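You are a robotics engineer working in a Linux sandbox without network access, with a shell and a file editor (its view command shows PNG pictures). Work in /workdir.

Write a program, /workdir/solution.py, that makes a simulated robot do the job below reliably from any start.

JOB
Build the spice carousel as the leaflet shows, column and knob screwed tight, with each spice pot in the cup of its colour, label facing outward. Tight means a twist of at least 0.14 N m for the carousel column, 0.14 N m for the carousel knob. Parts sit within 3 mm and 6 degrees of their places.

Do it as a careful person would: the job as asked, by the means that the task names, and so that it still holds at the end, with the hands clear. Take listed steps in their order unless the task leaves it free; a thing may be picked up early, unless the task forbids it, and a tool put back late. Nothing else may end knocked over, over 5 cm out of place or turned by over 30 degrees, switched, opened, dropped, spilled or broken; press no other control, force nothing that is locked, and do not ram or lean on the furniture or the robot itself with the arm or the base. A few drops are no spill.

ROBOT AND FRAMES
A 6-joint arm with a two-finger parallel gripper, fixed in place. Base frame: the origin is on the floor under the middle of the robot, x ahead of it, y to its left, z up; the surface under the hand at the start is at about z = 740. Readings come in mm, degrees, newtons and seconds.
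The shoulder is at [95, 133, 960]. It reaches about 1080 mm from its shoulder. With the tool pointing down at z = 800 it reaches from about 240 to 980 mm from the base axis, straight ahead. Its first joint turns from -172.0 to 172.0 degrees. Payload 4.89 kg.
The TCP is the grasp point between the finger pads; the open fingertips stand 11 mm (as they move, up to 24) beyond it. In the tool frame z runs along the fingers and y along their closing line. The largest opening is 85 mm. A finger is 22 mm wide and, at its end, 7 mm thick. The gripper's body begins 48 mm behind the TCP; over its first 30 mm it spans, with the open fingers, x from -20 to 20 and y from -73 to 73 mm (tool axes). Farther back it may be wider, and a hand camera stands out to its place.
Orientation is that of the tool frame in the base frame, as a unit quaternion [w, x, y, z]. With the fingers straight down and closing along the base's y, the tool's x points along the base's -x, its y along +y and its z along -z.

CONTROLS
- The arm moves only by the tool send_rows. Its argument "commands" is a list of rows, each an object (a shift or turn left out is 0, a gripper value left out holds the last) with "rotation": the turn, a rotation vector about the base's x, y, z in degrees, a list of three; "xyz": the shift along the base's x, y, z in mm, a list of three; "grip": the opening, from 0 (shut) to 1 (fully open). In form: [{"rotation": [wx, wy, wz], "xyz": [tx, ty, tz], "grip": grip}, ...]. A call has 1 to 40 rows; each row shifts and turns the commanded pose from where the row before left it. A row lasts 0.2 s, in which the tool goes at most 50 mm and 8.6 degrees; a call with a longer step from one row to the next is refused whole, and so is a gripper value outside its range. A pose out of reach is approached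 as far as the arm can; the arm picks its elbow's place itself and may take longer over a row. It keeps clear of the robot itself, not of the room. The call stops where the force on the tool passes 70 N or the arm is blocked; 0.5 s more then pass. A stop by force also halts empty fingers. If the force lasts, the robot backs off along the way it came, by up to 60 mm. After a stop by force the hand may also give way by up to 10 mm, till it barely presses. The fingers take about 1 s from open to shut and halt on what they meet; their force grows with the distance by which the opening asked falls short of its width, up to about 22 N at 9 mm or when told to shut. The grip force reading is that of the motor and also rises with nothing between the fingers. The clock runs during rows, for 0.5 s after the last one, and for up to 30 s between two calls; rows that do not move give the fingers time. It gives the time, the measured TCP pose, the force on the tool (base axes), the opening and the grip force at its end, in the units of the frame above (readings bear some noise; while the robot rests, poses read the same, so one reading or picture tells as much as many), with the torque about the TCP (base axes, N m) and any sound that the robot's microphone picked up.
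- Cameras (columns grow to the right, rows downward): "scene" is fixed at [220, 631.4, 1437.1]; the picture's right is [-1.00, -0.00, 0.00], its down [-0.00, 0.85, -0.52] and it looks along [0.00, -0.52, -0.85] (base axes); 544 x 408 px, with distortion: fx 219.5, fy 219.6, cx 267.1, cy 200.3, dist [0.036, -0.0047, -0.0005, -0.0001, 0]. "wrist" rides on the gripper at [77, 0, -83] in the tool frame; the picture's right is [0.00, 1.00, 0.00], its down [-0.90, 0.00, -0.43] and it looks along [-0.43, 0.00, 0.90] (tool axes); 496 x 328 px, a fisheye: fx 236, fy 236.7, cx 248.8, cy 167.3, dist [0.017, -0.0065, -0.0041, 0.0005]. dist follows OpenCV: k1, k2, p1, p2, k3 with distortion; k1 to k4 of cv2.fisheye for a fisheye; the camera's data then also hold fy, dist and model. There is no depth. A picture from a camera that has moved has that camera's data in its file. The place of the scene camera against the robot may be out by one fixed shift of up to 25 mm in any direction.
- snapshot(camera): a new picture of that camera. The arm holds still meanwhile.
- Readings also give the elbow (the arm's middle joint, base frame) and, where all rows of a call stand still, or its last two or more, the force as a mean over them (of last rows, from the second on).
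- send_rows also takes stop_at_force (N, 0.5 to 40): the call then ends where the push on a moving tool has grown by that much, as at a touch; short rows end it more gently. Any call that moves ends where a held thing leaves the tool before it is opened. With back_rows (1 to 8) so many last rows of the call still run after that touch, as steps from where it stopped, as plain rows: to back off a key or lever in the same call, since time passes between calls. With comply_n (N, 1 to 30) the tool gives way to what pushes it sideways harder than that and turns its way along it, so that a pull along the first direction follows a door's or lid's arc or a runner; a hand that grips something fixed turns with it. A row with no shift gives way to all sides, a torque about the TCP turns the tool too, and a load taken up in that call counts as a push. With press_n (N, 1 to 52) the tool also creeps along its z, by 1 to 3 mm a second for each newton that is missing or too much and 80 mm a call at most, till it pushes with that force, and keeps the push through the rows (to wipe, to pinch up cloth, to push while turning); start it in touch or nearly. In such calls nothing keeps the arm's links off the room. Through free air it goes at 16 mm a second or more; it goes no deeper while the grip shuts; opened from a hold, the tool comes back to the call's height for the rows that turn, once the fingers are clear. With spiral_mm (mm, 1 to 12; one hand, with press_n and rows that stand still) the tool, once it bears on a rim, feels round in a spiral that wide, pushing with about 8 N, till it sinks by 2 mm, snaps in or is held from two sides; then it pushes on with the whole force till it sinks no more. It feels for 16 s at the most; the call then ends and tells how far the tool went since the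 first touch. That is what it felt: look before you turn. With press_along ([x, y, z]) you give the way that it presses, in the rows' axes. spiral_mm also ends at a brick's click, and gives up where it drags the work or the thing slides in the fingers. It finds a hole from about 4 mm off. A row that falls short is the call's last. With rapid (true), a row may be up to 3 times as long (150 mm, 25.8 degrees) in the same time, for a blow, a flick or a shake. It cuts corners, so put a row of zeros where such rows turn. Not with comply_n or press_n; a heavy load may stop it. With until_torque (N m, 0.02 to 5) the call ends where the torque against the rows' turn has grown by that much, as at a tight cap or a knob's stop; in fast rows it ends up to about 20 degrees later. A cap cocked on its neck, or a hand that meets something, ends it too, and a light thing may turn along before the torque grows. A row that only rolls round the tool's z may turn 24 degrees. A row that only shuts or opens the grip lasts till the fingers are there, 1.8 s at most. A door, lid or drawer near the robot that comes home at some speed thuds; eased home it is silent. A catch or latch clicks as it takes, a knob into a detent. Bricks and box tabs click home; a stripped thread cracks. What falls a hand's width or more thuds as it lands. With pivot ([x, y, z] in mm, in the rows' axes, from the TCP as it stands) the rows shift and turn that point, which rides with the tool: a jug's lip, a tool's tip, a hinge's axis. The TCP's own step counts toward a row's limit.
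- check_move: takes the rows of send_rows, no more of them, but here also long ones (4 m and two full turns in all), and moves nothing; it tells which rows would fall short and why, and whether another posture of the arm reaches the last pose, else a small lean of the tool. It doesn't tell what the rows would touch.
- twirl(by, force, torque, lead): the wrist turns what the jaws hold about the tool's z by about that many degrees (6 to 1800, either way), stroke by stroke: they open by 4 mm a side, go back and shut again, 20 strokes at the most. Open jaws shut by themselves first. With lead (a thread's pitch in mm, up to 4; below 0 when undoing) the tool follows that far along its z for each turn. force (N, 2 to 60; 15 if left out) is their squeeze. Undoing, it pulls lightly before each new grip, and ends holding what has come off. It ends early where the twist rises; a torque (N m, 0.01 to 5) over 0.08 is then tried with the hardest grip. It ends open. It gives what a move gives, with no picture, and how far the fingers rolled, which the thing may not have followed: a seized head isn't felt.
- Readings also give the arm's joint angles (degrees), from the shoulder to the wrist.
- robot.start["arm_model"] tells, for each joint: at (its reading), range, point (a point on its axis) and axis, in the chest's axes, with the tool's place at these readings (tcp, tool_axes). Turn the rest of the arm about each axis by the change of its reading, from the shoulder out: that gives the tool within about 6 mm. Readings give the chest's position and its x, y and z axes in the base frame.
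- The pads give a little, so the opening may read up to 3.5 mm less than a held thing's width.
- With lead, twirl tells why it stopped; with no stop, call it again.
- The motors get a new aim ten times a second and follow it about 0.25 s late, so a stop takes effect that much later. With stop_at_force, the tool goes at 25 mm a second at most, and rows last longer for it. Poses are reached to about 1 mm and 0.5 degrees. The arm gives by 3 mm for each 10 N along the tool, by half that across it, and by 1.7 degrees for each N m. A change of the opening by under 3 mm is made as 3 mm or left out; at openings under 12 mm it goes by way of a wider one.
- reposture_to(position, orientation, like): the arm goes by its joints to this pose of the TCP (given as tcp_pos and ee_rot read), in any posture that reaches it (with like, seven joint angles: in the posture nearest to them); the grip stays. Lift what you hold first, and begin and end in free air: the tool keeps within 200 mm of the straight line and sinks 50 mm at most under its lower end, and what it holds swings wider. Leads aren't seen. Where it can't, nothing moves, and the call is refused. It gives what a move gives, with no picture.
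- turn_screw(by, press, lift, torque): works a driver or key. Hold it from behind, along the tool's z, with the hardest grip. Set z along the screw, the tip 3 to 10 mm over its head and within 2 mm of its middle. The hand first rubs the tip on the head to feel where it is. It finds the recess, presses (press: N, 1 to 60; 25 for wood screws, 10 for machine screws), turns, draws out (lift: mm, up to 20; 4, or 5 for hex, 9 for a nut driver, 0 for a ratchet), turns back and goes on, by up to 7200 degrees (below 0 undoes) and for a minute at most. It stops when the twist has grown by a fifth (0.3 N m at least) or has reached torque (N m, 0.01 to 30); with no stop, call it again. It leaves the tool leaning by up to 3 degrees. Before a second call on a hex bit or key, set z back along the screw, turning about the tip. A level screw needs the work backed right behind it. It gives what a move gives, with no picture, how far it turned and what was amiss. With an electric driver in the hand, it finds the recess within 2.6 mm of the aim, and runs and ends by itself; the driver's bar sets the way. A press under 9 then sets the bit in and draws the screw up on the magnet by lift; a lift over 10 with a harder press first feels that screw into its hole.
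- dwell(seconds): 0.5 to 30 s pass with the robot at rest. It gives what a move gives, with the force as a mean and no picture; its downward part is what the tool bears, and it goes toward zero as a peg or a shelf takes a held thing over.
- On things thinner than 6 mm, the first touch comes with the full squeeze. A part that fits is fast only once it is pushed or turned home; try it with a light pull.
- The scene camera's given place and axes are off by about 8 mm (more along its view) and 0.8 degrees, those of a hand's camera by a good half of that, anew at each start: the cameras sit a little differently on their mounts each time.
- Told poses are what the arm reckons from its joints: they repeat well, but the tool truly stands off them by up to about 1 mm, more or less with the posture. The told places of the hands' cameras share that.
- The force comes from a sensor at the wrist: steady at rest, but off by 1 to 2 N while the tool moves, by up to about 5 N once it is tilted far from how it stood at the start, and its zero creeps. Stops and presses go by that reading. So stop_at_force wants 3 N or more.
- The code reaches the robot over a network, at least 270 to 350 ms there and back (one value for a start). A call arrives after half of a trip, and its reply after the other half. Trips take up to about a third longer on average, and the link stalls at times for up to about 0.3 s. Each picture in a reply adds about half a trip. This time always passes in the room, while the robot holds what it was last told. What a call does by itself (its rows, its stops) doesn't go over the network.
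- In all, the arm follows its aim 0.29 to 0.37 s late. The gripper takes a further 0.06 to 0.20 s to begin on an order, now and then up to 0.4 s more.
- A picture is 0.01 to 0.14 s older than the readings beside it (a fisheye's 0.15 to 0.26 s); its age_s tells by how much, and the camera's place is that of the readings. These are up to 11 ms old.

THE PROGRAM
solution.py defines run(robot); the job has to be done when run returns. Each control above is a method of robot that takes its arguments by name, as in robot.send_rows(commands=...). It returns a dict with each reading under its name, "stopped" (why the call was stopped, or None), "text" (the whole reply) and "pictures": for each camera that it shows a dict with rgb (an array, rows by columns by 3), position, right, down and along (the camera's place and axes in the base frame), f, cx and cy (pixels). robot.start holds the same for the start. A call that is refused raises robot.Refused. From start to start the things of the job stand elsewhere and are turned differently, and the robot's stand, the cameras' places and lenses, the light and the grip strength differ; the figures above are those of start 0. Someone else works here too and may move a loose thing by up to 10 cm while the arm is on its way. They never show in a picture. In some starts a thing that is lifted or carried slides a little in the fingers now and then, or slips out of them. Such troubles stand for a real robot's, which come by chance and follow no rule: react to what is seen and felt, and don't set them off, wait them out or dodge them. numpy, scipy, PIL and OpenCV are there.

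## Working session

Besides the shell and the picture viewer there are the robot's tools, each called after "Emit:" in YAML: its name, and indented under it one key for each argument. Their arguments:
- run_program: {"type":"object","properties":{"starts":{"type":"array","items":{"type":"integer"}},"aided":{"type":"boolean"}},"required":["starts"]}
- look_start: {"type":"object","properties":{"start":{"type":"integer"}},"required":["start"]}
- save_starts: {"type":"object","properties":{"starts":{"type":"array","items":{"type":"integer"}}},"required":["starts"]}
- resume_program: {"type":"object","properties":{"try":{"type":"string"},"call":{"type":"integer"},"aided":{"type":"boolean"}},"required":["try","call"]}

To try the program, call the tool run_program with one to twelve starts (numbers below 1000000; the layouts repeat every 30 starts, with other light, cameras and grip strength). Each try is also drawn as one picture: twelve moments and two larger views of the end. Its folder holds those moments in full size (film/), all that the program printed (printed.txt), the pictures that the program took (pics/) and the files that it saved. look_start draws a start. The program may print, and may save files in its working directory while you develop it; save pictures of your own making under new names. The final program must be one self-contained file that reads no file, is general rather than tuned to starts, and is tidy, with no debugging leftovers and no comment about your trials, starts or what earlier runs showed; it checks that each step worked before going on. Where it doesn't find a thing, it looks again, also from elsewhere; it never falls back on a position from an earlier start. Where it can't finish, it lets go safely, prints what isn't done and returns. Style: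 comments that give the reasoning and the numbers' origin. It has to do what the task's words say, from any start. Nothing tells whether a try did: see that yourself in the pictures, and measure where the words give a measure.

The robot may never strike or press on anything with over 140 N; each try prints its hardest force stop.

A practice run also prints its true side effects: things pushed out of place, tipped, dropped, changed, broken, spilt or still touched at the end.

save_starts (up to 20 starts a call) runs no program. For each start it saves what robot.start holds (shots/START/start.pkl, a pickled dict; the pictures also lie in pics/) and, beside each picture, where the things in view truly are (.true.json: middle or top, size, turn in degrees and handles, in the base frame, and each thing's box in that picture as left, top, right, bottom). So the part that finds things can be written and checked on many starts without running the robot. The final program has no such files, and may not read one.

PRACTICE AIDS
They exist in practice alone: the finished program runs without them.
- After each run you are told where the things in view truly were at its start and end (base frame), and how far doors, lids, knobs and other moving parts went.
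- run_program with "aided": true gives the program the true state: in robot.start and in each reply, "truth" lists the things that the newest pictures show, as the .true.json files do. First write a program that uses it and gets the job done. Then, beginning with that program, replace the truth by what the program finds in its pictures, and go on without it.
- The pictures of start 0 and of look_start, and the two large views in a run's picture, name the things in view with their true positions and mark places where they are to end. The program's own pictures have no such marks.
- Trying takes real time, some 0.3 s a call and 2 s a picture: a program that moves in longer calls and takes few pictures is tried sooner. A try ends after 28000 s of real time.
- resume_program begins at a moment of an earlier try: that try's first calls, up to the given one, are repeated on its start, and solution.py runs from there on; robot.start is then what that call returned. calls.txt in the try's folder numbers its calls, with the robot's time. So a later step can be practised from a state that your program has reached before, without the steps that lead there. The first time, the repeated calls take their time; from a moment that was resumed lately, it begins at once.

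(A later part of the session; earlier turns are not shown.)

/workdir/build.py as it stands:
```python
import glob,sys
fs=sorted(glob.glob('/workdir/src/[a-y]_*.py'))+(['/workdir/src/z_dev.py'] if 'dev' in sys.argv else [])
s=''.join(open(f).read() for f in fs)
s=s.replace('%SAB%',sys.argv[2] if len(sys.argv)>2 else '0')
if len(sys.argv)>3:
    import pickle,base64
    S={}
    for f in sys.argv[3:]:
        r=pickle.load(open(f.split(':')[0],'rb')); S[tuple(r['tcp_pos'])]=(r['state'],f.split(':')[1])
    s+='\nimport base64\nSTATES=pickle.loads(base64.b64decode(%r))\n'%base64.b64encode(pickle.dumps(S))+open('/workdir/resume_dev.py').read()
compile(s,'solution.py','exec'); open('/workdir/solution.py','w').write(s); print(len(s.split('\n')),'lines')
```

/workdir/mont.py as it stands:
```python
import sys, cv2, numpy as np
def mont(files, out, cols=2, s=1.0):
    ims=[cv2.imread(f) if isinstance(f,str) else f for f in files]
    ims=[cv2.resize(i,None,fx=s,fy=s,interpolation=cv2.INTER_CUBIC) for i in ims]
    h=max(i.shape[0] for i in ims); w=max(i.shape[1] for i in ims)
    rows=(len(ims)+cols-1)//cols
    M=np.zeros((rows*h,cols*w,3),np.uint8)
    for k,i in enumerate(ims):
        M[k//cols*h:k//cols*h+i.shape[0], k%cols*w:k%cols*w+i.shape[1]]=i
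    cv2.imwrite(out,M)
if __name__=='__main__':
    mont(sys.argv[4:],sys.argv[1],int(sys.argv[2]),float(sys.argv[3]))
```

```bash
cd /workdir; cat mc.py; cat mclib.py; cat off.py; cat lg.sh; for s in 97 95 101 94; do ls runs/026_start$s/snap_* | tr '\n' ' ' | tail -c 400; echo; done
```

```text
from off import *
import random
rng=np.random.default_rng(int(sys.argv[1])); random.seed(int(sys.argv[1]))
class FakeArm:
    width=85
    def move(s,route,**k): s.aim=s.pose=route[-1]; s.width=k.get('opening') or s.width
class J(Job):
    def __init__(s,sc):
        s.scene=sc; s.arm=FakeArm(); s.load=None; s.askew=0; s.log=[]
        s.arm.aim=s.arm.pose=s.within_reach(hand_pose(sc.on_table(sc.base.foot)+UP*330,45))
    def look(s): return None
    def find_carousel(s): s.view_over(s.scene.base.foot,s.scene.top_tier()[0].foot[2]-s.scene.table+190); return True
    def take(s,part,grip):
        s.travel(backed(part.pose@grip,STAND_OFF),HOLDS[part.kind].opening); s.load,s.grip=part,grip; s.arm.width=HOLDS[part.kind].width; s.log.append((part.name,round(tilt_of(part.pose)),round(180-tilt_of(part.pose@grip))))
    def set_down(s,goal):
        s.travel(shifted(goal@s.grip,UP*80)); s.load.pose=goal; s.arm.aim=backed(goal@s.grip,STAND_OFF); s.arm.width=HOLDS[s.load.kind].opening; s.load=None
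    def fit_load(s,spin,grip):
        g=s.scene.goal(s.load,spin); s.travel(shifted(g@s.grip,UP*rise_over(s.scene,s.load,g)))
    def screw_tight(s,p): return True

fs=glob.glob('/workdir/runs/02[23]_*/snap_*.pkl'); random.shuffle(fs); n=bad=0; T0=time.time()
for f in fs:
    if time.time()-T0>float(sys.argv[2]): break
    r=pickle.load(open(f,'rb'))
    if not r['state']['load']: continue
    v=snapf(f); sc=v.scene; p=v.load
    if p in sc.built: continue
    here=p.middle.copy()
    for _ in range(200):
        A=p.attitudes() if p.kind not in('wheel','bearing') else [pose()]
        a=A[0] if rng.random()<.15 else A[rng.integers(len(A))]
        s=rng.random(); xy=here*s+(1-s)*sc.base.foot+rng.normal(size=3)*80
        p.pose=pose(sc.on_table(xy),UP*rng.uniform(0,360))@a@spun(rng.uniform(0,360)); pts=apply(p.pose,p.rim_points())
        if cv2.pointPolygonTest(sc.field,tuple(xy[:2]),True)>-50 and min(t.distance(pts).min() for t in sc.things([p]))>0 and ((pts-sc.wall[:3,3])@sc.wall[:3,0]).min()>0 and norm((p.middle-sc.base.foot)[:2])>80 and min(p.distance(t.foot+96*heading(np.arange(0,360,3))+UP*2).min() for t in sc.things([p]) if t.kind=='wheel')>0: break
    p.tried=[]; start=p.pose.copy(); j=J(sc); n+=1; t0=time.time()
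    near=min(((t.distance(pts).min(),t.name) for t in sc.things([p])))
    try:
        spot=sc.spot_under(p)
        for turn in (-90,0,90): j.view_over(spot,130+p.extent,turn,15)
        j.bring(p); res='ok'
    except Trouble as e: res=str(e); bad+=1
    if res!='ok': pickle.dump((f,start),open('v/mc_%s_%d.pkl'%(sys.argv[1],n),'wb'))
    if res!='ok' or len(j.log)>3: print(n,f.split('runs/')[1],p.name,'tilt %.0f'%tilt_of(start),'r %.0f'%norm((apply(start,UP*p.height/2)-sc.base.foot)[:2]),'near %.0f %s'%near,len(sc.built),res,j.log,'%.0fs'%(time.time()-t0),flush=True)
print(n,bad)
from off import *
import random

class FakeArm:
    width=85
    def move(s,route,**k): s.aim=s.pose=route[-1]; s.width=k.get('opening') or s.width
class J(Job):
    def __init__(s,sc):
        s.scene=sc; s.arm=FakeArm(); s.load=None; s.askew=0; s.log=[]
        s.arm.aim=s.arm.pose=s.within_reach(hand_pose(sc.on_table(sc.base.foot)+UP*330,45))
    def look(s): return None
    def find_carousel(s): s.view_over(s.scene.base.foot,s.scene.top_tier()[0].foot[2]-s.scene.table+190); return True
    def take(s,part,grip):
        s.travel(backed(part.pose@grip,STAND_OFF),HOLDS[part.kind].opening); s.load,s.grip=part,grip; s.arm.width=HOLDS[part.kind].width; s.log.append((part.name,round(tilt_of(part.pose)),round(180-tilt_of(part.pose@grip))))
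    def set_down(s,goal):
        s.travel(shifted(goal@s.grip,UP*80)); s.load.pose=goal; s.arm.aim=backed(goal@s.grip,STAND_OFF); s.arm.width=HOLDS[s.load.kind].opening; s.load=None
    def fit_load(s,spin,grip):
        g=s.scene.goal(s.load,spin); s.travel(shifted(g@s.grip,UP*rise_over(s.scene,s.load,g)))
    def screw_tight(s,p): return True

"""offline helpers"""
import glob,pickle,sys,time
from mont import mont
for f in sorted(glob.glob('/workdir/src/[a-y]_*.py')): exec(compile(open(f).read(),f,'exec'))
def kind_of(n):
    for k in SOLIDS:
        if n.endswith(k): return k
def true_part(t):
    k=kind_of(t['name']); yaw=t['yaw']-(90 if k=='pot' else 0)
    return Part(k,t['name'],pose([*t['centre'][:2],t['foot_top_z'][0]],(0,0,yaw)))
def load_run(d):
    s=int(d.split('start')[-1]); fs=sorted(glob.glob(d+'/snap_*.pkl')); rs=[pickle.load(open(f,'rb')) for f in fs]
    r=rs[0]; tool=pose(r['tcp_pos']); tool[:3,:3]=Rotation.from_quat(np.roll(r['ee_rot'],-1)).as_matrix()
    cam=Camera(r,tool); V=[]
    for f,r in zip(fs,rs):
        v=View(r['pictures']['wrist'],cam,r['tcp_pos'],r['width']); v.tag=f.split('snap_')[1][:-4]; v.truth=r['truth']; V.append(v)
    T={}
    for v in V:
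        for t in v.truth: T[t['name']+(str(int(t['centre'][1]>t['centre'][0])) if 'bear' in t['name'] else '')]=t
    return cam,V,T
def draw(v,parts,s=2,others=None):
    im=cv2.resize(np.clip(v.image[...,::-1]*1.3,0,255).astype(np.uint8),None,fx=s,fy=s,interpolation=cv2.INTER_CUBIC)
    for c in cv2.findContours(v.free,cv2.RETR_LIST,cv2.CHAIN_APPROX_NONE)[0]: cv2.polylines(im,[c*s],True,(0,255,255))
    for p in parts:
        t=Trace(p,v,others or parts)
        for q,w in zip(t.pixels,t.support()): im[min(int((q[1]+.5)*s),im.shape[0]-1),min(int((q[0]+.5)*s),im.shape[1]-1)]=(0,255,0) if w>.4 else (255,0,255)
    return im
RUNS=sorted(glob.glob('/workdir/runs/014_*'))

NAMES={'chilli':'red','curry':'yellow','pepper':'green','salt':'blue','five':'orange','garlic':'purple','cumin':'teal','ginger':'pink'}
def match(part,truth):
    c=[t for t in truth if kind_of(t['name'])==part.kind and (part.kind not in('pot','wheel') or NAMES.get(t['name'].split()[0],t['name'].split()[0])==part.name.split()[0])]
    return min(c,key=lambda t:norm(part.middle-t['centre'])) if c else None
def err(part,truth):
    t=match(part,truth); e=norm(part.middle[:2]-t['centre'][:2])
    return '%.1f'%e+('/%.0f'%wrap(bearing_of(part.pose[:3,0])-t['yaw']+90) if part.kind in('pot','wheel') else '')

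def unplain(o):
    if isinstance(o,dict):
        if '__' in o:
            x=object.__new__(globals()[o['__']]); x.__dict__.update({k:unplain(v) for k,v in o.items() if k!='__'})
            if o['__']=='Part': x.solid=np.array(SOLIDS[x.kind],float); x.tried=o.get('tried',[]); x.fallen=o.get('fallen',x.pose is not None and not x.upright)
            return x
        return {k:unplain(v) for k,v in o.items()}
    if isinstance(o,list): return [unplain(v) for v in o]
    return o
def snap(run,start,call):
    f=glob.glob('/workdir/runs/%03d_start%d/snap_*_%d.pkl'%(run,start,call))[0]
    return snapf(f)
def snapf(f):
    r=pickle.load(open(f,'rb')); st=unplain(r['state']); cam=object.__new__(Camera); cam.error,cam.told=st['error'],st['told']
    v=View(r['pictures']['wrist'],cam,r['tcp_pos'],r['width']); v.truth=r.get('truth'); v.r=r; sc=st['scene']
    sc.built=[sc.parts[p.name] for p in sc.built]
    v.scene=sc; v.load=sc.parts[st['load'].name] if st['load'] else None; v.grip=st['grip']
    return v
#!/bin/bash
# lg.sh run start from to
awk -v a=$3 -v b=$4 '{n=substr($1,2)+0} n>=a&&n<=b' runs/$1_start$2/log.txt | sed -e "s/; the commanded pose.*measured one//; s/; the commanded pose now.*got//; s/\['mean force[^]]*\]'\]//; s/'mean force[^]]*\]', //; s/the force on the tool changed by as much as was asked/TOUCH/; s/ cpu [0-9.]*//; s/send_rows/rows/; s/stopped in row/@/; s/\.0\b//g; s/'press_along': \[0, 0, -1\]//; s/  */ /g" | grep -v " snap " | cut -c1-${5:-215}
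p_648_1532.pkl runs/026_start97/snap_649_1534.pkl runs/026_start97/snap_650_1536.pkl runs/026_start97/snap_651_1538.pkl runs/026_start97/snap_652_1540.pkl runs/026_start97/snap_653_1542.pkl runs/026_start97/snap_654_1544.pkl runs/026_start97/snap_655_1546.pkl runs/026_start97/snap_656_1549.pkl runs/026_start97/snap_657_1552.pkl runs/026_start97/snap_658_1554.pkl runs/026_start97/snap_660_1558.pkl 
p_739_1689.pkl runs/026_start95/snap_740_1691.pkl runs/026_start95/snap_741_1693.pkl runs/026_start95/snap_742_1695.pkl runs/026_start95/snap_743_1697.pkl runs/026_start95/snap_744_1699.pkl runs/026_start95/snap_745_1702.pkl runs/026_start95/snap_746_1704.pkl runs/026_start95/snap_747_1707.pkl runs/026_start95/snap_748_1709.pkl runs/026_start95/snap_749_1712.pkl runs/026_start95/snap_751_1716.pkl 
pkl runs/026_start101/snap_751_1737.pkl runs/026_start101/snap_752_1739.pkl runs/026_start101/snap_753_1741.pkl runs/026_start101/snap_754_1743.pkl runs/026_start101/snap_755_1746.pkl runs/026_start101/snap_756_1748.pkl runs/026_start101/snap_757_1751.pkl runs/026_start101/snap_758_1754.pkl runs/026_start101/snap_759_1756.pkl runs/026_start101/snap_760_1758.pkl runs/026_start101/snap_762_1763.pkl 
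p_620_1408.pkl runs/026_start94/snap_621_1410.pkl runs/026_start94/snap_622_1412.pkl runs/026_start94/snap_623_1414.pkl runs/026_start94/snap_624_1416.pkl runs/026_start94/snap_625_1419.pkl runs/026_start94/snap_626_1421.pkl runs/026_start94/snap_627_1423.pkl runs/026_start94/snap_628_1426.pkl runs/026_start94/snap_629_1429.pkl runs/026_start94/snap_630_1431.pkl runs/026_start94/snap_632_1435.pkl 
```

```bash
cd /workdir; for p in "97 341" "95 152" "101 181" "94 53"; do set -- $p; echo == $1; grep -n -B2 -A2 "^ *$2[ :.]" runs/026_start$1/calls.txt | cut -c1-200; grep -B6 -A3 "^\[$2 " runs/026_start$1/log.txt | cut -c1-220; done
```

```text
== 97
339-339 1030.8 s send_rows
340-340 1033.8 s send_rows
341:341 1034.1 s snapshot
342-342 1036.8 s send_rows
343-343 1037.1 s snapshot
[336 1025]    send_rows 19  [559.3, 89.5, 922.9] F [0.1, -0.8, 0.5] Tz -0.01 w 0.0 stopped in row 8: the held thing left the tool; the commanded pose is now the measured one ['heard: thud']
[336 1025] PRINT At the second bearing: the arm stopped on its way (stopped in row 8: the held thing left the tool; the commanded pose is now the measured one).
[337 1026]    send_rows 2  [559.3, 89.6, 922.9] F [0.4, -0.8, 0.5] Tz -0.01 w 0.0  ['mean force: [0.25, -0.94, 0.53]']
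[338 1028]    send_rows 2  [559.4, 89.6, 922.9] F [0.2, -1.1, 0.5] Tz -0.01 w 50.1  ['mean force: [0.27, -0.92, 0.52]']
[339 1031]    send_rows 8  [559.2, 90.4, 1013.4] F [0.3, -0.5, 0.2] Tz -0.03 w 50.1  
[340 1034]    send_rows 9  [420.7, 371.0, 952.9] F [-0.7, -0.9, 0.2] Tz -0.01 w 85.2  
[341 1034]   snap 118
[341 1034] track_carousel  -> True  true [421.0, 372.0, 778.0] yaw -93.0 tilt 0 | est-true [0.2, -0.9, -0.1] dyaw -0.3 tilt 0.1 cpu 0.2
[342 1037]    send_rows 7  [510.7, 139.4, 1030.0] F [-0.2, -0.3, 0.6] Tz -0.02 w 85.2  
[343 1037]   snap 119
[344 1040]    send_rows 9  [608.0, 39.1, 1030.1] F [-0.9, -0.7, -0.4] Tz -0.01 w 85.2  
== 95
150-150 464.6 s send_rows
151-151 466.1 s send_rows
152:152 466.4 s snapshot
153-153 468.8 s send_rows
154-154 469.1 s snapshot
[147 457]    send_rows 18  [383.0, 339.6, 920.5] F [0.2, -0.4, 0.3] Tz 0.01 w 85.2  ['mean force: [-0.06, 0.06, 0.39]']
[147 457] PRINT At the yellow pot: the arm stopped on its way (sabotage).
[148 460]    send_rows 2  [383.0, 339.6, 920.4] F [0.2, -0.3, 0.3] Tz 0.0 w 0.0  ['mean force: [0.2, -0.32, 0.37]']
[149 462]    send_rows 2  [383.0, 339.6, 920.4] F [0.4, -0.4, 0.5] Tz 0.01 w 57.6  ['mean force: [0.22, -0.34, 0.39]']
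[150 465]    send_rows 8  [382.9, 339.0, 1011.1] F [0.0, -0.1, 0.2] Tz 0.0 w 57.6  
[151 466]    send_rows 3  [386.0, 407.4, 953.1] F [-0.4, 0.0, 0.3] Tz 0.03 w 85.2  
[152 466]   snap 47
[152 466] track_carousel  -> True  true [385.0, 407.0, 778.0] yaw -93.0 tilt 0 | est-true [0.6, 0.3, 0.0] dyaw -0.3 tilt 0.5 cpu 0.2
[153 469]    send_rows 5  [335.5, 390.2, 1029.9] F [0.3, -0.2, 0.1] Tz 0.01 w 85.2  
[154 469]   snap 48
[155 472]    send_rows 9  [431.3, 289.3, 1029.9] F [0.2, -0.1, 0.5] Tz -0.01 w 85.2  
== 101
179-179 591.0 s send_rows
180-180 594.9 s send_rows
181:181 595.2 s snapshot
182-182 597.5 s send_rows
183-183 597.8 s snapshot
[177 586] MOVED leaflet [583.0, 549.0, 873.0] -43.0 -> [586.0, 552.0, 873.0] -43.0 tilt 0
[177 586]    send_rows 21  [388.9, 375.0, 1059.7] F [-0.3, 0.0, -0.5] Tz 0.02 w 85.2  ['mean force: [-0.42, 0.29, -0.21]', 'heard: thud']
[177 586] PRINT At the blue pot: the arm stopped on its way (sabotage).
[178 589]    send_rows 2  [388.9, 375.0, 1059.8] F [-0.3, 0.1, -0.4] Tz 0.02 w 0.0  ['mean force: [-0.24, -0.1, -0.4]']
[179 591]    send_rows 2  [388.9, 375.0, 1059.8] F [-0.1, 0.0, -0.4] Tz 0.01 w 56.7  ['mean force: [-0.27, -0.12, -0.4]']
[180 595]    send_rows 14  [385.1, 335.7, 951.7] F [-0.5, -0.2, -0.2] Tz 0.03 w 85.2  
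[181 595]   snap 58
[181 595] track_carousel  -> True  true [385.0, 335.0, 778.0] yaw -87.0 tilt 0 | est-true [-0.3, 0.5, -1.0] dyaw 0.5 tilt 0.3 cpu 0.2
[182 598]    send_rows 5  [340.1, 425.2, 1028.8] F [-0.3, -0.3, -0.5] Tz 0.02 w 85.2  
[183 598]   snap 59
[184 601]    send_rows 9  [438.2, 325.3, 1029.2] F [-0.4, 0.3, -0.3] Tz 0.03 w 85.2  
== 94
51-51 123.2 s send_rows
52-52 125.6 s send_rows
53:53 125.9 s snapshot
54-54 129.1 s send_rows
55-55 129.4 s snapshot
[48 116]    send_rows 12  [335.5, 570.0, 910.3] F [-0.2, 0.4, 0.6] Tz 0.01 w 85.1  ['mean force: [0.33, -0.13, 0.66]']
[48 116] PRINT At the first bearing: the arm stopped on its way (sabotage).
[49 118]    send_rows 2  [335.5, 570.0, 910.4] F [-0.2, 0.1, 0.8] Tz 0.0 w 0.0  ['mean force: [0.03, 0.25, 0.74]']
[50 121]    send_rows 2  [335.5, 570.0, 910.4] F [-0.1, 0.1, 0.7] Tz 0.01 w 50.4  ['mean force: [0.0, 0.21, 0.7]']
[51 123]    send_rows 7  [335.6, 570.3, 1000.7] F [0.7, 0.0, 0.2] Tz -0.03 w 50.4  
[52 126]    send_rows 7  [490.6, 370.6, 930.1] F [0.3, 0.1, 0.1] Tz -0.01 w 85.1  
[53 126]   snap 19
[53 126] track_carousel  -> True  true [491.0, 371.0, 773.0] yaw -45.0 tilt 0 | est-true [-0.6, -0.0, -0.6] dyaw 135.0 tilt 0.0 cpu 0.0
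[54 129]    send_rows 9  [285.6, 618.6, 1030.4] F [0.9, 0.2, 0.5] Tz -0.01 w 85.1  
[55 129]   snap 20
[56 132]    send_rows 9  [385.3, 520.8, 1030.0] F [0.8, 0.3, 0.4] Tz 0.0 w 85.1  
```

```bash
cd /workdir; grep -h "plan_grasp" runs/02[0-6]_*/log.txt | grep -v "hand tilt 0 / 0" | sed -e 's/^\[[0-9 ]*\] //; s/cpu.*//' | sed -E 's/(red|yellow|green|blue|orange|purple|teal|pink) pot/pot/; s/(first|second) bearing/bearing/' | sort | uniq -c | sort -rn | head -30; timeout 200 python3 mc.py 11 120
```

```text
    114 plan_grasp pot tilt 90 -> None 
     41 plan_grasp bearing (None,) tilt 90 -> None 
     26 plan_grasp pot tilt 90 -> hand tilt 45 / 45 
     10 plan_grasp knob tilt 0 -> None 
      8 plan_grasp pot tilt 0 -> hand tilt 12 / 12 
      7 plan_grasp knob tilt 0 -> hand tilt 12 / 12 
      6 plan_grasp pot (None,) tilt 90 -> hand tilt 45 / 45 
      6 plan_grasp bearing tilt 0 -> None 
      5 plan_grasp pot tilt 90 -> hand tilt 33 / 57 
      4 plan_grasp pot (None,) tilt 90 -> None 
      4 plan_grasp knob tilt 0 -> hand tilt 25 / 25 
      3 plan_grasp pot () tilt 90 -> None 
      2 plan_grasp pot tilt 90 -> hand tilt 12 / 12 
      2 plan_grasp pot tilt 2 -> hand tilt 2 / 0 
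      2 plan_grasp pot () tilt 90 -> hand tilt 45 / 45 
      2 plan_grasp pot () tilt 1 -> hand tilt 1 / 0 
      2 plan_grasp column tilt 90 -> hand tilt 45 / 45 
      2 plan_grasp column tilt 90 -> None 
      1 plan_grasp pot tilt 90 -> hand tilt 10 / 10 
      1 plan_grasp pot tilt 3 -> hand tilt 3 / 0 
      1 plan_grasp pot (None,) tilt 90 -> hand tilt 33 / 57 
      1 plan_grasp pot (None,) tilt 180 -> hand tilt 45 / 45 
      1 plan_grasp pot (None,) tilt 180 -> None 
      1 plan_grasp pot (Hold(height=7, depth=15, opening=57, width=44),) tilt 90 -> hand tilt 12 / 12 
      1 plan_grasp pot (Hold(height=7, depth=15, opening=57, width=44),) tilt 90 -> None 
      1 plan_grasp pot () tilt 0 -> hand tilt 12 / 12 
      1 plan_grasp knob tilt 0 -> hand tilt 40 / 40 
      1 plan_grasp knob (None,) tilt 0 -> hand tilt 25 / 25 
      1 plan_grasp knob () tilt 0 -> None 
      1 plan_grasp column tilt 90 -> hand tilt 10 / 10 
26 023_start69/snap_059_191.pkl knob tilt 0 r 105 near 1 black wheel 10 the knob cannot be reached [] 6s
44 023_start68/snap_062_205.pkl knob tilt 108 r 215 near 8 leaflet 10 the knob cannot be reached [] 6s
46 022_start62/snap_078_265.pkl pink pot tilt 126 r 120 near 3 black wheel 14 the pink pot cannot be reached [] 3s
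52 022_start59/snap_073_244.pkl teal pot tilt 72 r 142 near 4 black wheel 12 the teal pot cannot be reached [] 8s
52 4
```

```bash
cd /workdir; python3 build.py dev 0 runs/026_start97/snap_118_341.pkl:second_bearing runs/026_start95/snap_047_152.pkl:yellow_pot runs/026_start101/snap_058_181.pkl:blue_pot runs/026_start94/snap_019_53.pkl:first_bearing
```

```text
2085 lines
```

Emit:
resume_program:
  try: "026_start94"
  call: 53
  aided: true

```text
start 94: the program ran to its end; ended at 205 s after 31 calls; force stops 0; side effects: none; picture: runs/028_start94/film.png
truly, at the start (base frame, mm): carousel base middle [491.0, 371.0, 773.0], turned -45.0 degrees; thrust bearing middle [233.0, 703.0, 744.0], turned 60.0 degrees; black carousel wheel middle [262.0, 417.0, 755.0], turned -67.0 degrees; chilli pot middle [334.0, 579.0, 777.0], turned 48.0 degrees; curry pot middle [803.0, 139.0, 777.0], turned 0.0 degrees; pepper pot middle [353.0, 251.0, 777.0], turned -128.0 degrees; salt pot middle [730.0, 98.0, 777.0], turned -97.0 degrees; thrust bearing middle [608.0, 318.0, 744.0], turned -5.0 degrees; white carousel wheel middle [529.0, 161.0, 755.0], turned -25.0 degrees; five spice pot middle [752.0, 259.0, 777.0], turned -127.0 degrees; garlic pot middle [100.0, 564.0, 777.0], turned -137.0 degrees; cumin pot middle [469.0, 549.0, 777.0], turned -137.0 degrees; ginger pot middle [692.0, -98.0, 777.0], turned 43.0 degrees; carousel column middle [650.0, 272.0, 801.0], turned -29.0 degrees; carousel knob middle [364.0, 695.0, 758.0], turned -137.0 degrees
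truly, at the end (base frame, mm): carousel base middle [491.0, 371.0, 773.0], turned -45.0 degrees; thrust bearing middle [491.0, 372.0, 758.0], turned -2.0 degrees; black carousel wheel middle [262.0, 417.0, 755.0], turned -67.0 degrees; chilli pot middle [335.0, 579.0, 777.0], turned 49.0 degrees; curry pot middle [803.0, 139.0, 777.0], turned 0.0 degrees; pepper pot middle [353.0, 251.0, 777.0], turned -128.0 degrees; salt pot middle [730.0, 98.0, 777.0], turned -97.0 degrees; thrust bearing middle [608.0, 318.0, 744.0], turned -5.0 degrees; white carousel wheel middle [529.0, 161.0, 755.0], turned -25.0 degrees; five spice pot middle [752.0, 259.0, 777.0], turned -127.0 degrees; garlic pot middle [100.0, 564.0, 777.0], turned -137.0 degrees; cumin pot middle [469.0, 549.0, 777.0], turned -137.0 degrees; ginger pot middle [692.0, -98.0, 777.0], turned 43.0 degrees; carousel column middle [650.0, 272.0, 801.0], turned -29.0 degrees; carousel knob middle [364.0, 695.0, 758.0], turned -137.0 degrees; leaflet middle [749.0, 467.0, 873.0], turned -47.0 degrees
[29]The carousel is built. BAD black carousel wheel r233.6 z0; red e252.4 label116 z0 tilt0; yellow e333.5 label-23 z
```

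Emit:
resume_program:
  try: "026_start95"
  call: 152
  aided: true

```text
start 95: the program ran to its end; ended at 683 s after 68 calls; force stops 0; side effects: none; picture: runs/029_start95/film.png
truly, at the start (base frame, mm): carousel base middle [385.0, 407.0, 773.0], turned -45.0 degrees; thrust bearing middle [222.0, 639.0, 744.0], turned -23.0 degrees; black carousel wheel middle [175.0, 444.0, 755.0], turned -65.0 degrees; chilli pot middle [76.0, 670.0, 777.0], turned 103.0 degrees; curry pot middle [649.0, 122.0, 777.0], turned -59.0 degrees; pepper pot middle [366.0, 578.0, 777.0], turned -51.0 degrees; salt pot middle [726.0, 34.0, 777.0], turned -4.0 degrees; thrust bearing middle [728.0, 180.0, 744.0], turned -43.0 degrees; white carousel wheel middle [423.0, 197.0, 755.0], turned -25.0 degrees; five spice pot middle [552.0, -20.0, 777.0], turned 60.0 degrees; garlic pot middle [12.0, 555.0, 777.0], turned -6.0 degrees; cumin pot middle [284.0, 677.0, 777.0], turned 55.0 degrees; ginger pot middle [661.0, -25.0, 777.0], turned -87.0 degrees; carousel column middle [537.0, 383.0, 801.0], turned -20.0 degrees; carousel knob middle [283.0, 779.0, 758.0], turned 26.0 degrees
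truly, at the end (base frame, mm): black carousel wheel middle [385.0, 407.0, 778.0], turned -93.0 degrees; chilli pot middle [319.0, 412.0, 804.0], turned -91.0 degrees; curry pot middle [382.0, 340.0, 804.0], turned -3.0 degrees; pepper pot middle [451.0, 403.0, 804.0], turned 87.0 degrees; salt pot middle [726.0, 34.0, 777.0], turned -4.0 degrees; thrust bearing middle [728.0, 180.0, 744.0], turned -43.0 degrees; white carousel wheel middle [423.0, 197.0, 755.0], turned -25.0 degrees; five spice pot middle [552.0, -20.0, 777.0], turned 60.0 degrees; garlic pot middle [12.0, 555.0, 777.0], turned -6.0 degrees; cumin pot middle [284.0, 677.0, 777.0], turned 55.0 degrees; ginger pot middle [661.0, -25.0, 777.0], turned -87.0 degrees; carousel column middle [385.0, 407.0, 856.0], turned -20.0 degrees; carousel knob middle [283.0, 779.0, 758.0], turned 26.0 degrees; leaflet middle [556.0, 588.0, 873.0], turned -46.0 degrees
[66]The carousel is built. BAD blue e553.7 label179 z0 tilt0; thrust bearing r411.3 z0; white carousel wheel r213.4 z
```

Emit:
resume_program:
  try: "026_start101"
  call: 181
  aided: true

```text
start 101: the program ran to its end; ended at 771 s after 54 calls; force stops 0; side effects: none; picture: runs/030_start101/film.png
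truly, at the start (base frame, mm): carousel base middle [385.0, 336.0, 773.0], turned -45.0 degrees; thrust bearing middle [317.0, 484.0, 744.0], turned 41.0 degrees; black carousel wheel middle [175.0, 373.0, 755.0], turned -65.0 degrees; chilli pot middle [309.0, 707.0, 777.0], turned -164.0 degrees; curry pot middle [615.0, 32.0, 777.0], turned 59.0 degrees; pepper pot middle [262.0, 631.0, 777.0], turned 15.0 degrees; salt pot middle [498.0, -39.0, 777.0], turned -108.0 degrees; thrust bearing middle [645.0, 98.0, 744.0], turned 22.0 degrees; white carousel wheel middle [423.0, 126.0, 755.0], turned -25.0 degrees; five spice pot middle [659.0, -71.0, 777.0], turned 135.0 degrees; garlic pot middle [-42.0, 490.0, 777.0], turned 129.0 degrees; cumin pot middle [93.0, 650.0, 777.0], turned 90.0 degrees; ginger pot middle [687.0, 281.0, 777.0], turned -92.0 degrees; carousel column middle [548.0, 325.0, 801.0], turned -66.0 degrees; carousel knob middle [307.0, 237.0, 758.0], turned -52.0 degrees
truly, at the end (base frame, mm): black carousel wheel middle [385.0, 335.0, 778.0], turned -87.0 degrees; chilli pot middle [320.0, 332.0, 804.0], turned -89.0 degrees; curry pot middle [389.0, 270.0, 804.0], turned 7.0 degrees; pepper pot middle [451.0, 338.0, 804.0], turned 94.0 degrees; salt pot middle [382.0, 402.0, 804.0], turned -176.0 degrees; thrust bearing middle [645.0, 98.0, 744.0], turned 22.0 degrees; white carousel wheel middle [423.0, 126.0, 755.0], turned -25.0 degrees; five spice pot middle [659.0, -71.0, 777.0], turned 135.0 degrees; garlic pot middle [-42.0, 490.0, 777.0], turned 129.0 degrees; cumin pot middle [93.0, 650.0, 777.0], turned 90.0 degrees; ginger pot middle [687.0, 281.0, 777.0], turned -92.0 degrees; carousel column middle [385.0, 336.0, 856.0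], turned 0.0 degrees; carousel knob middle [307.0, 237.0, 758.0], turned -52.0 degrees; leaflet middle [586.0, 552.0, 873.0], turned -43.0 degrees
[52]The carousel is built. BAD thrust bearing r351.8 z0; white carousel wheel r212.4 z0; orange e459.3 label160 z0 ti
```

Emit:
resume_program:
  try: "026_start97"
  call: 341
  aided: true

```text
start 97: the program ran to its end; ended at 3625 s after 765 calls; force stops 0; side effects: none; picture: runs/031_start97/film.png
truly, at the start (base frame, mm): carousel base middle [421.0, 371.0, 773.0], turned -45.0 degrees; thrust bearing middle [137.0, 665.0, 744.0], turned -83.0 degrees; black carousel wheel middle [210.0, 420.0, 755.0], turned -64.0 degrees; chilli pot middle [207.0, 732.0, 777.0], turned -42.0 degrees; curry pot middle [714.0, -1.0, 777.0], turned -63.0 degrees; pepper pot middle [-30.0, 601.0, 777.0], turned -162.0 degrees; salt pot middle [760.0, 126.0, 777.0], turned -39.0 degrees; thrust bearing middle [612.0, -17.0, 744.0], turned -50.0 degrees; white carousel wheel middle [458.0, 161.0, 755.0], turned -25.0 degrees; five spice pot middle [666.0, 259.0, 777.0], turned 52.0 degrees; garlic pot middle [283.0, 595.0, 777.0], turned 68.0 degrees; cumin pot middle [65.0, 543.0, 777.0], turned -61.0 degrees; ginger pot middle [664.0, 75.0, 777.0], turned -33.0 degrees; carousel column middle [562.0, 301.0, 801.0], turned -44.0 degrees; carousel knob middle [383.0, 511.0, 758.0], turned -130.0 degrees; leaflet middle [602.0, 547.0, 873.0], turned -51.0 degrees
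truly, at the end (base frame, mm): black carousel wheel middle [421.0, 372.0, 778.0], turned -93.0 degrees; chilli pot middle [356.0, 375.0, 804.0], turned -95.0 degrees; curry pot middle [417.0, 305.0, 804.0], turned -5.0 degrees; pepper pot middle [487.0, 367.0, 804.0], turned 86.0 degrees; salt pot middle [424.0, 437.0, 804.0], turned 177.0 degrees; thrust bearing middle [598.0, 47.0, 757.0], turned -3.0 degrees; white carousel wheel middle [458.0, 161.0, 755.0], turned -25.0 degrees; five spice pot middle [666.0, 259.0, 777.0], turned 52.0 degrees; garlic pot middle [285.0, 590.0, 777.0], turned 65.0 degrees; cumin pot middle [65.0, 543.0, 777.0], turned -61.0 degrees; ginger pot middle [664.0, 75.0, 777.0], turned -33.0 degrees; carousel column middle [421.0, 371.0, 856.0], turned -5.0 degrees; carousel knob middle [383.0, 511.0, 758.0], turned -130.0 degrees
s not where it was. [607]At the second bearing: the second bearing is not where it was. [661]At the second bearing: the second bearing cannot be reached. [676]At the second bearing: the second bearing cannot be reached. [761]At the second bearing: there is no clear route. [763]Not done, because there is no clear route. Still to be mounted: second bearing, white wheel, knob, orange pot, teal pot, purple pot, pink pot. BAD thrust bearing r370.1 z-5; white carousel wheel r214.2 z0; orange e278.0 label77 z0 ti
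```

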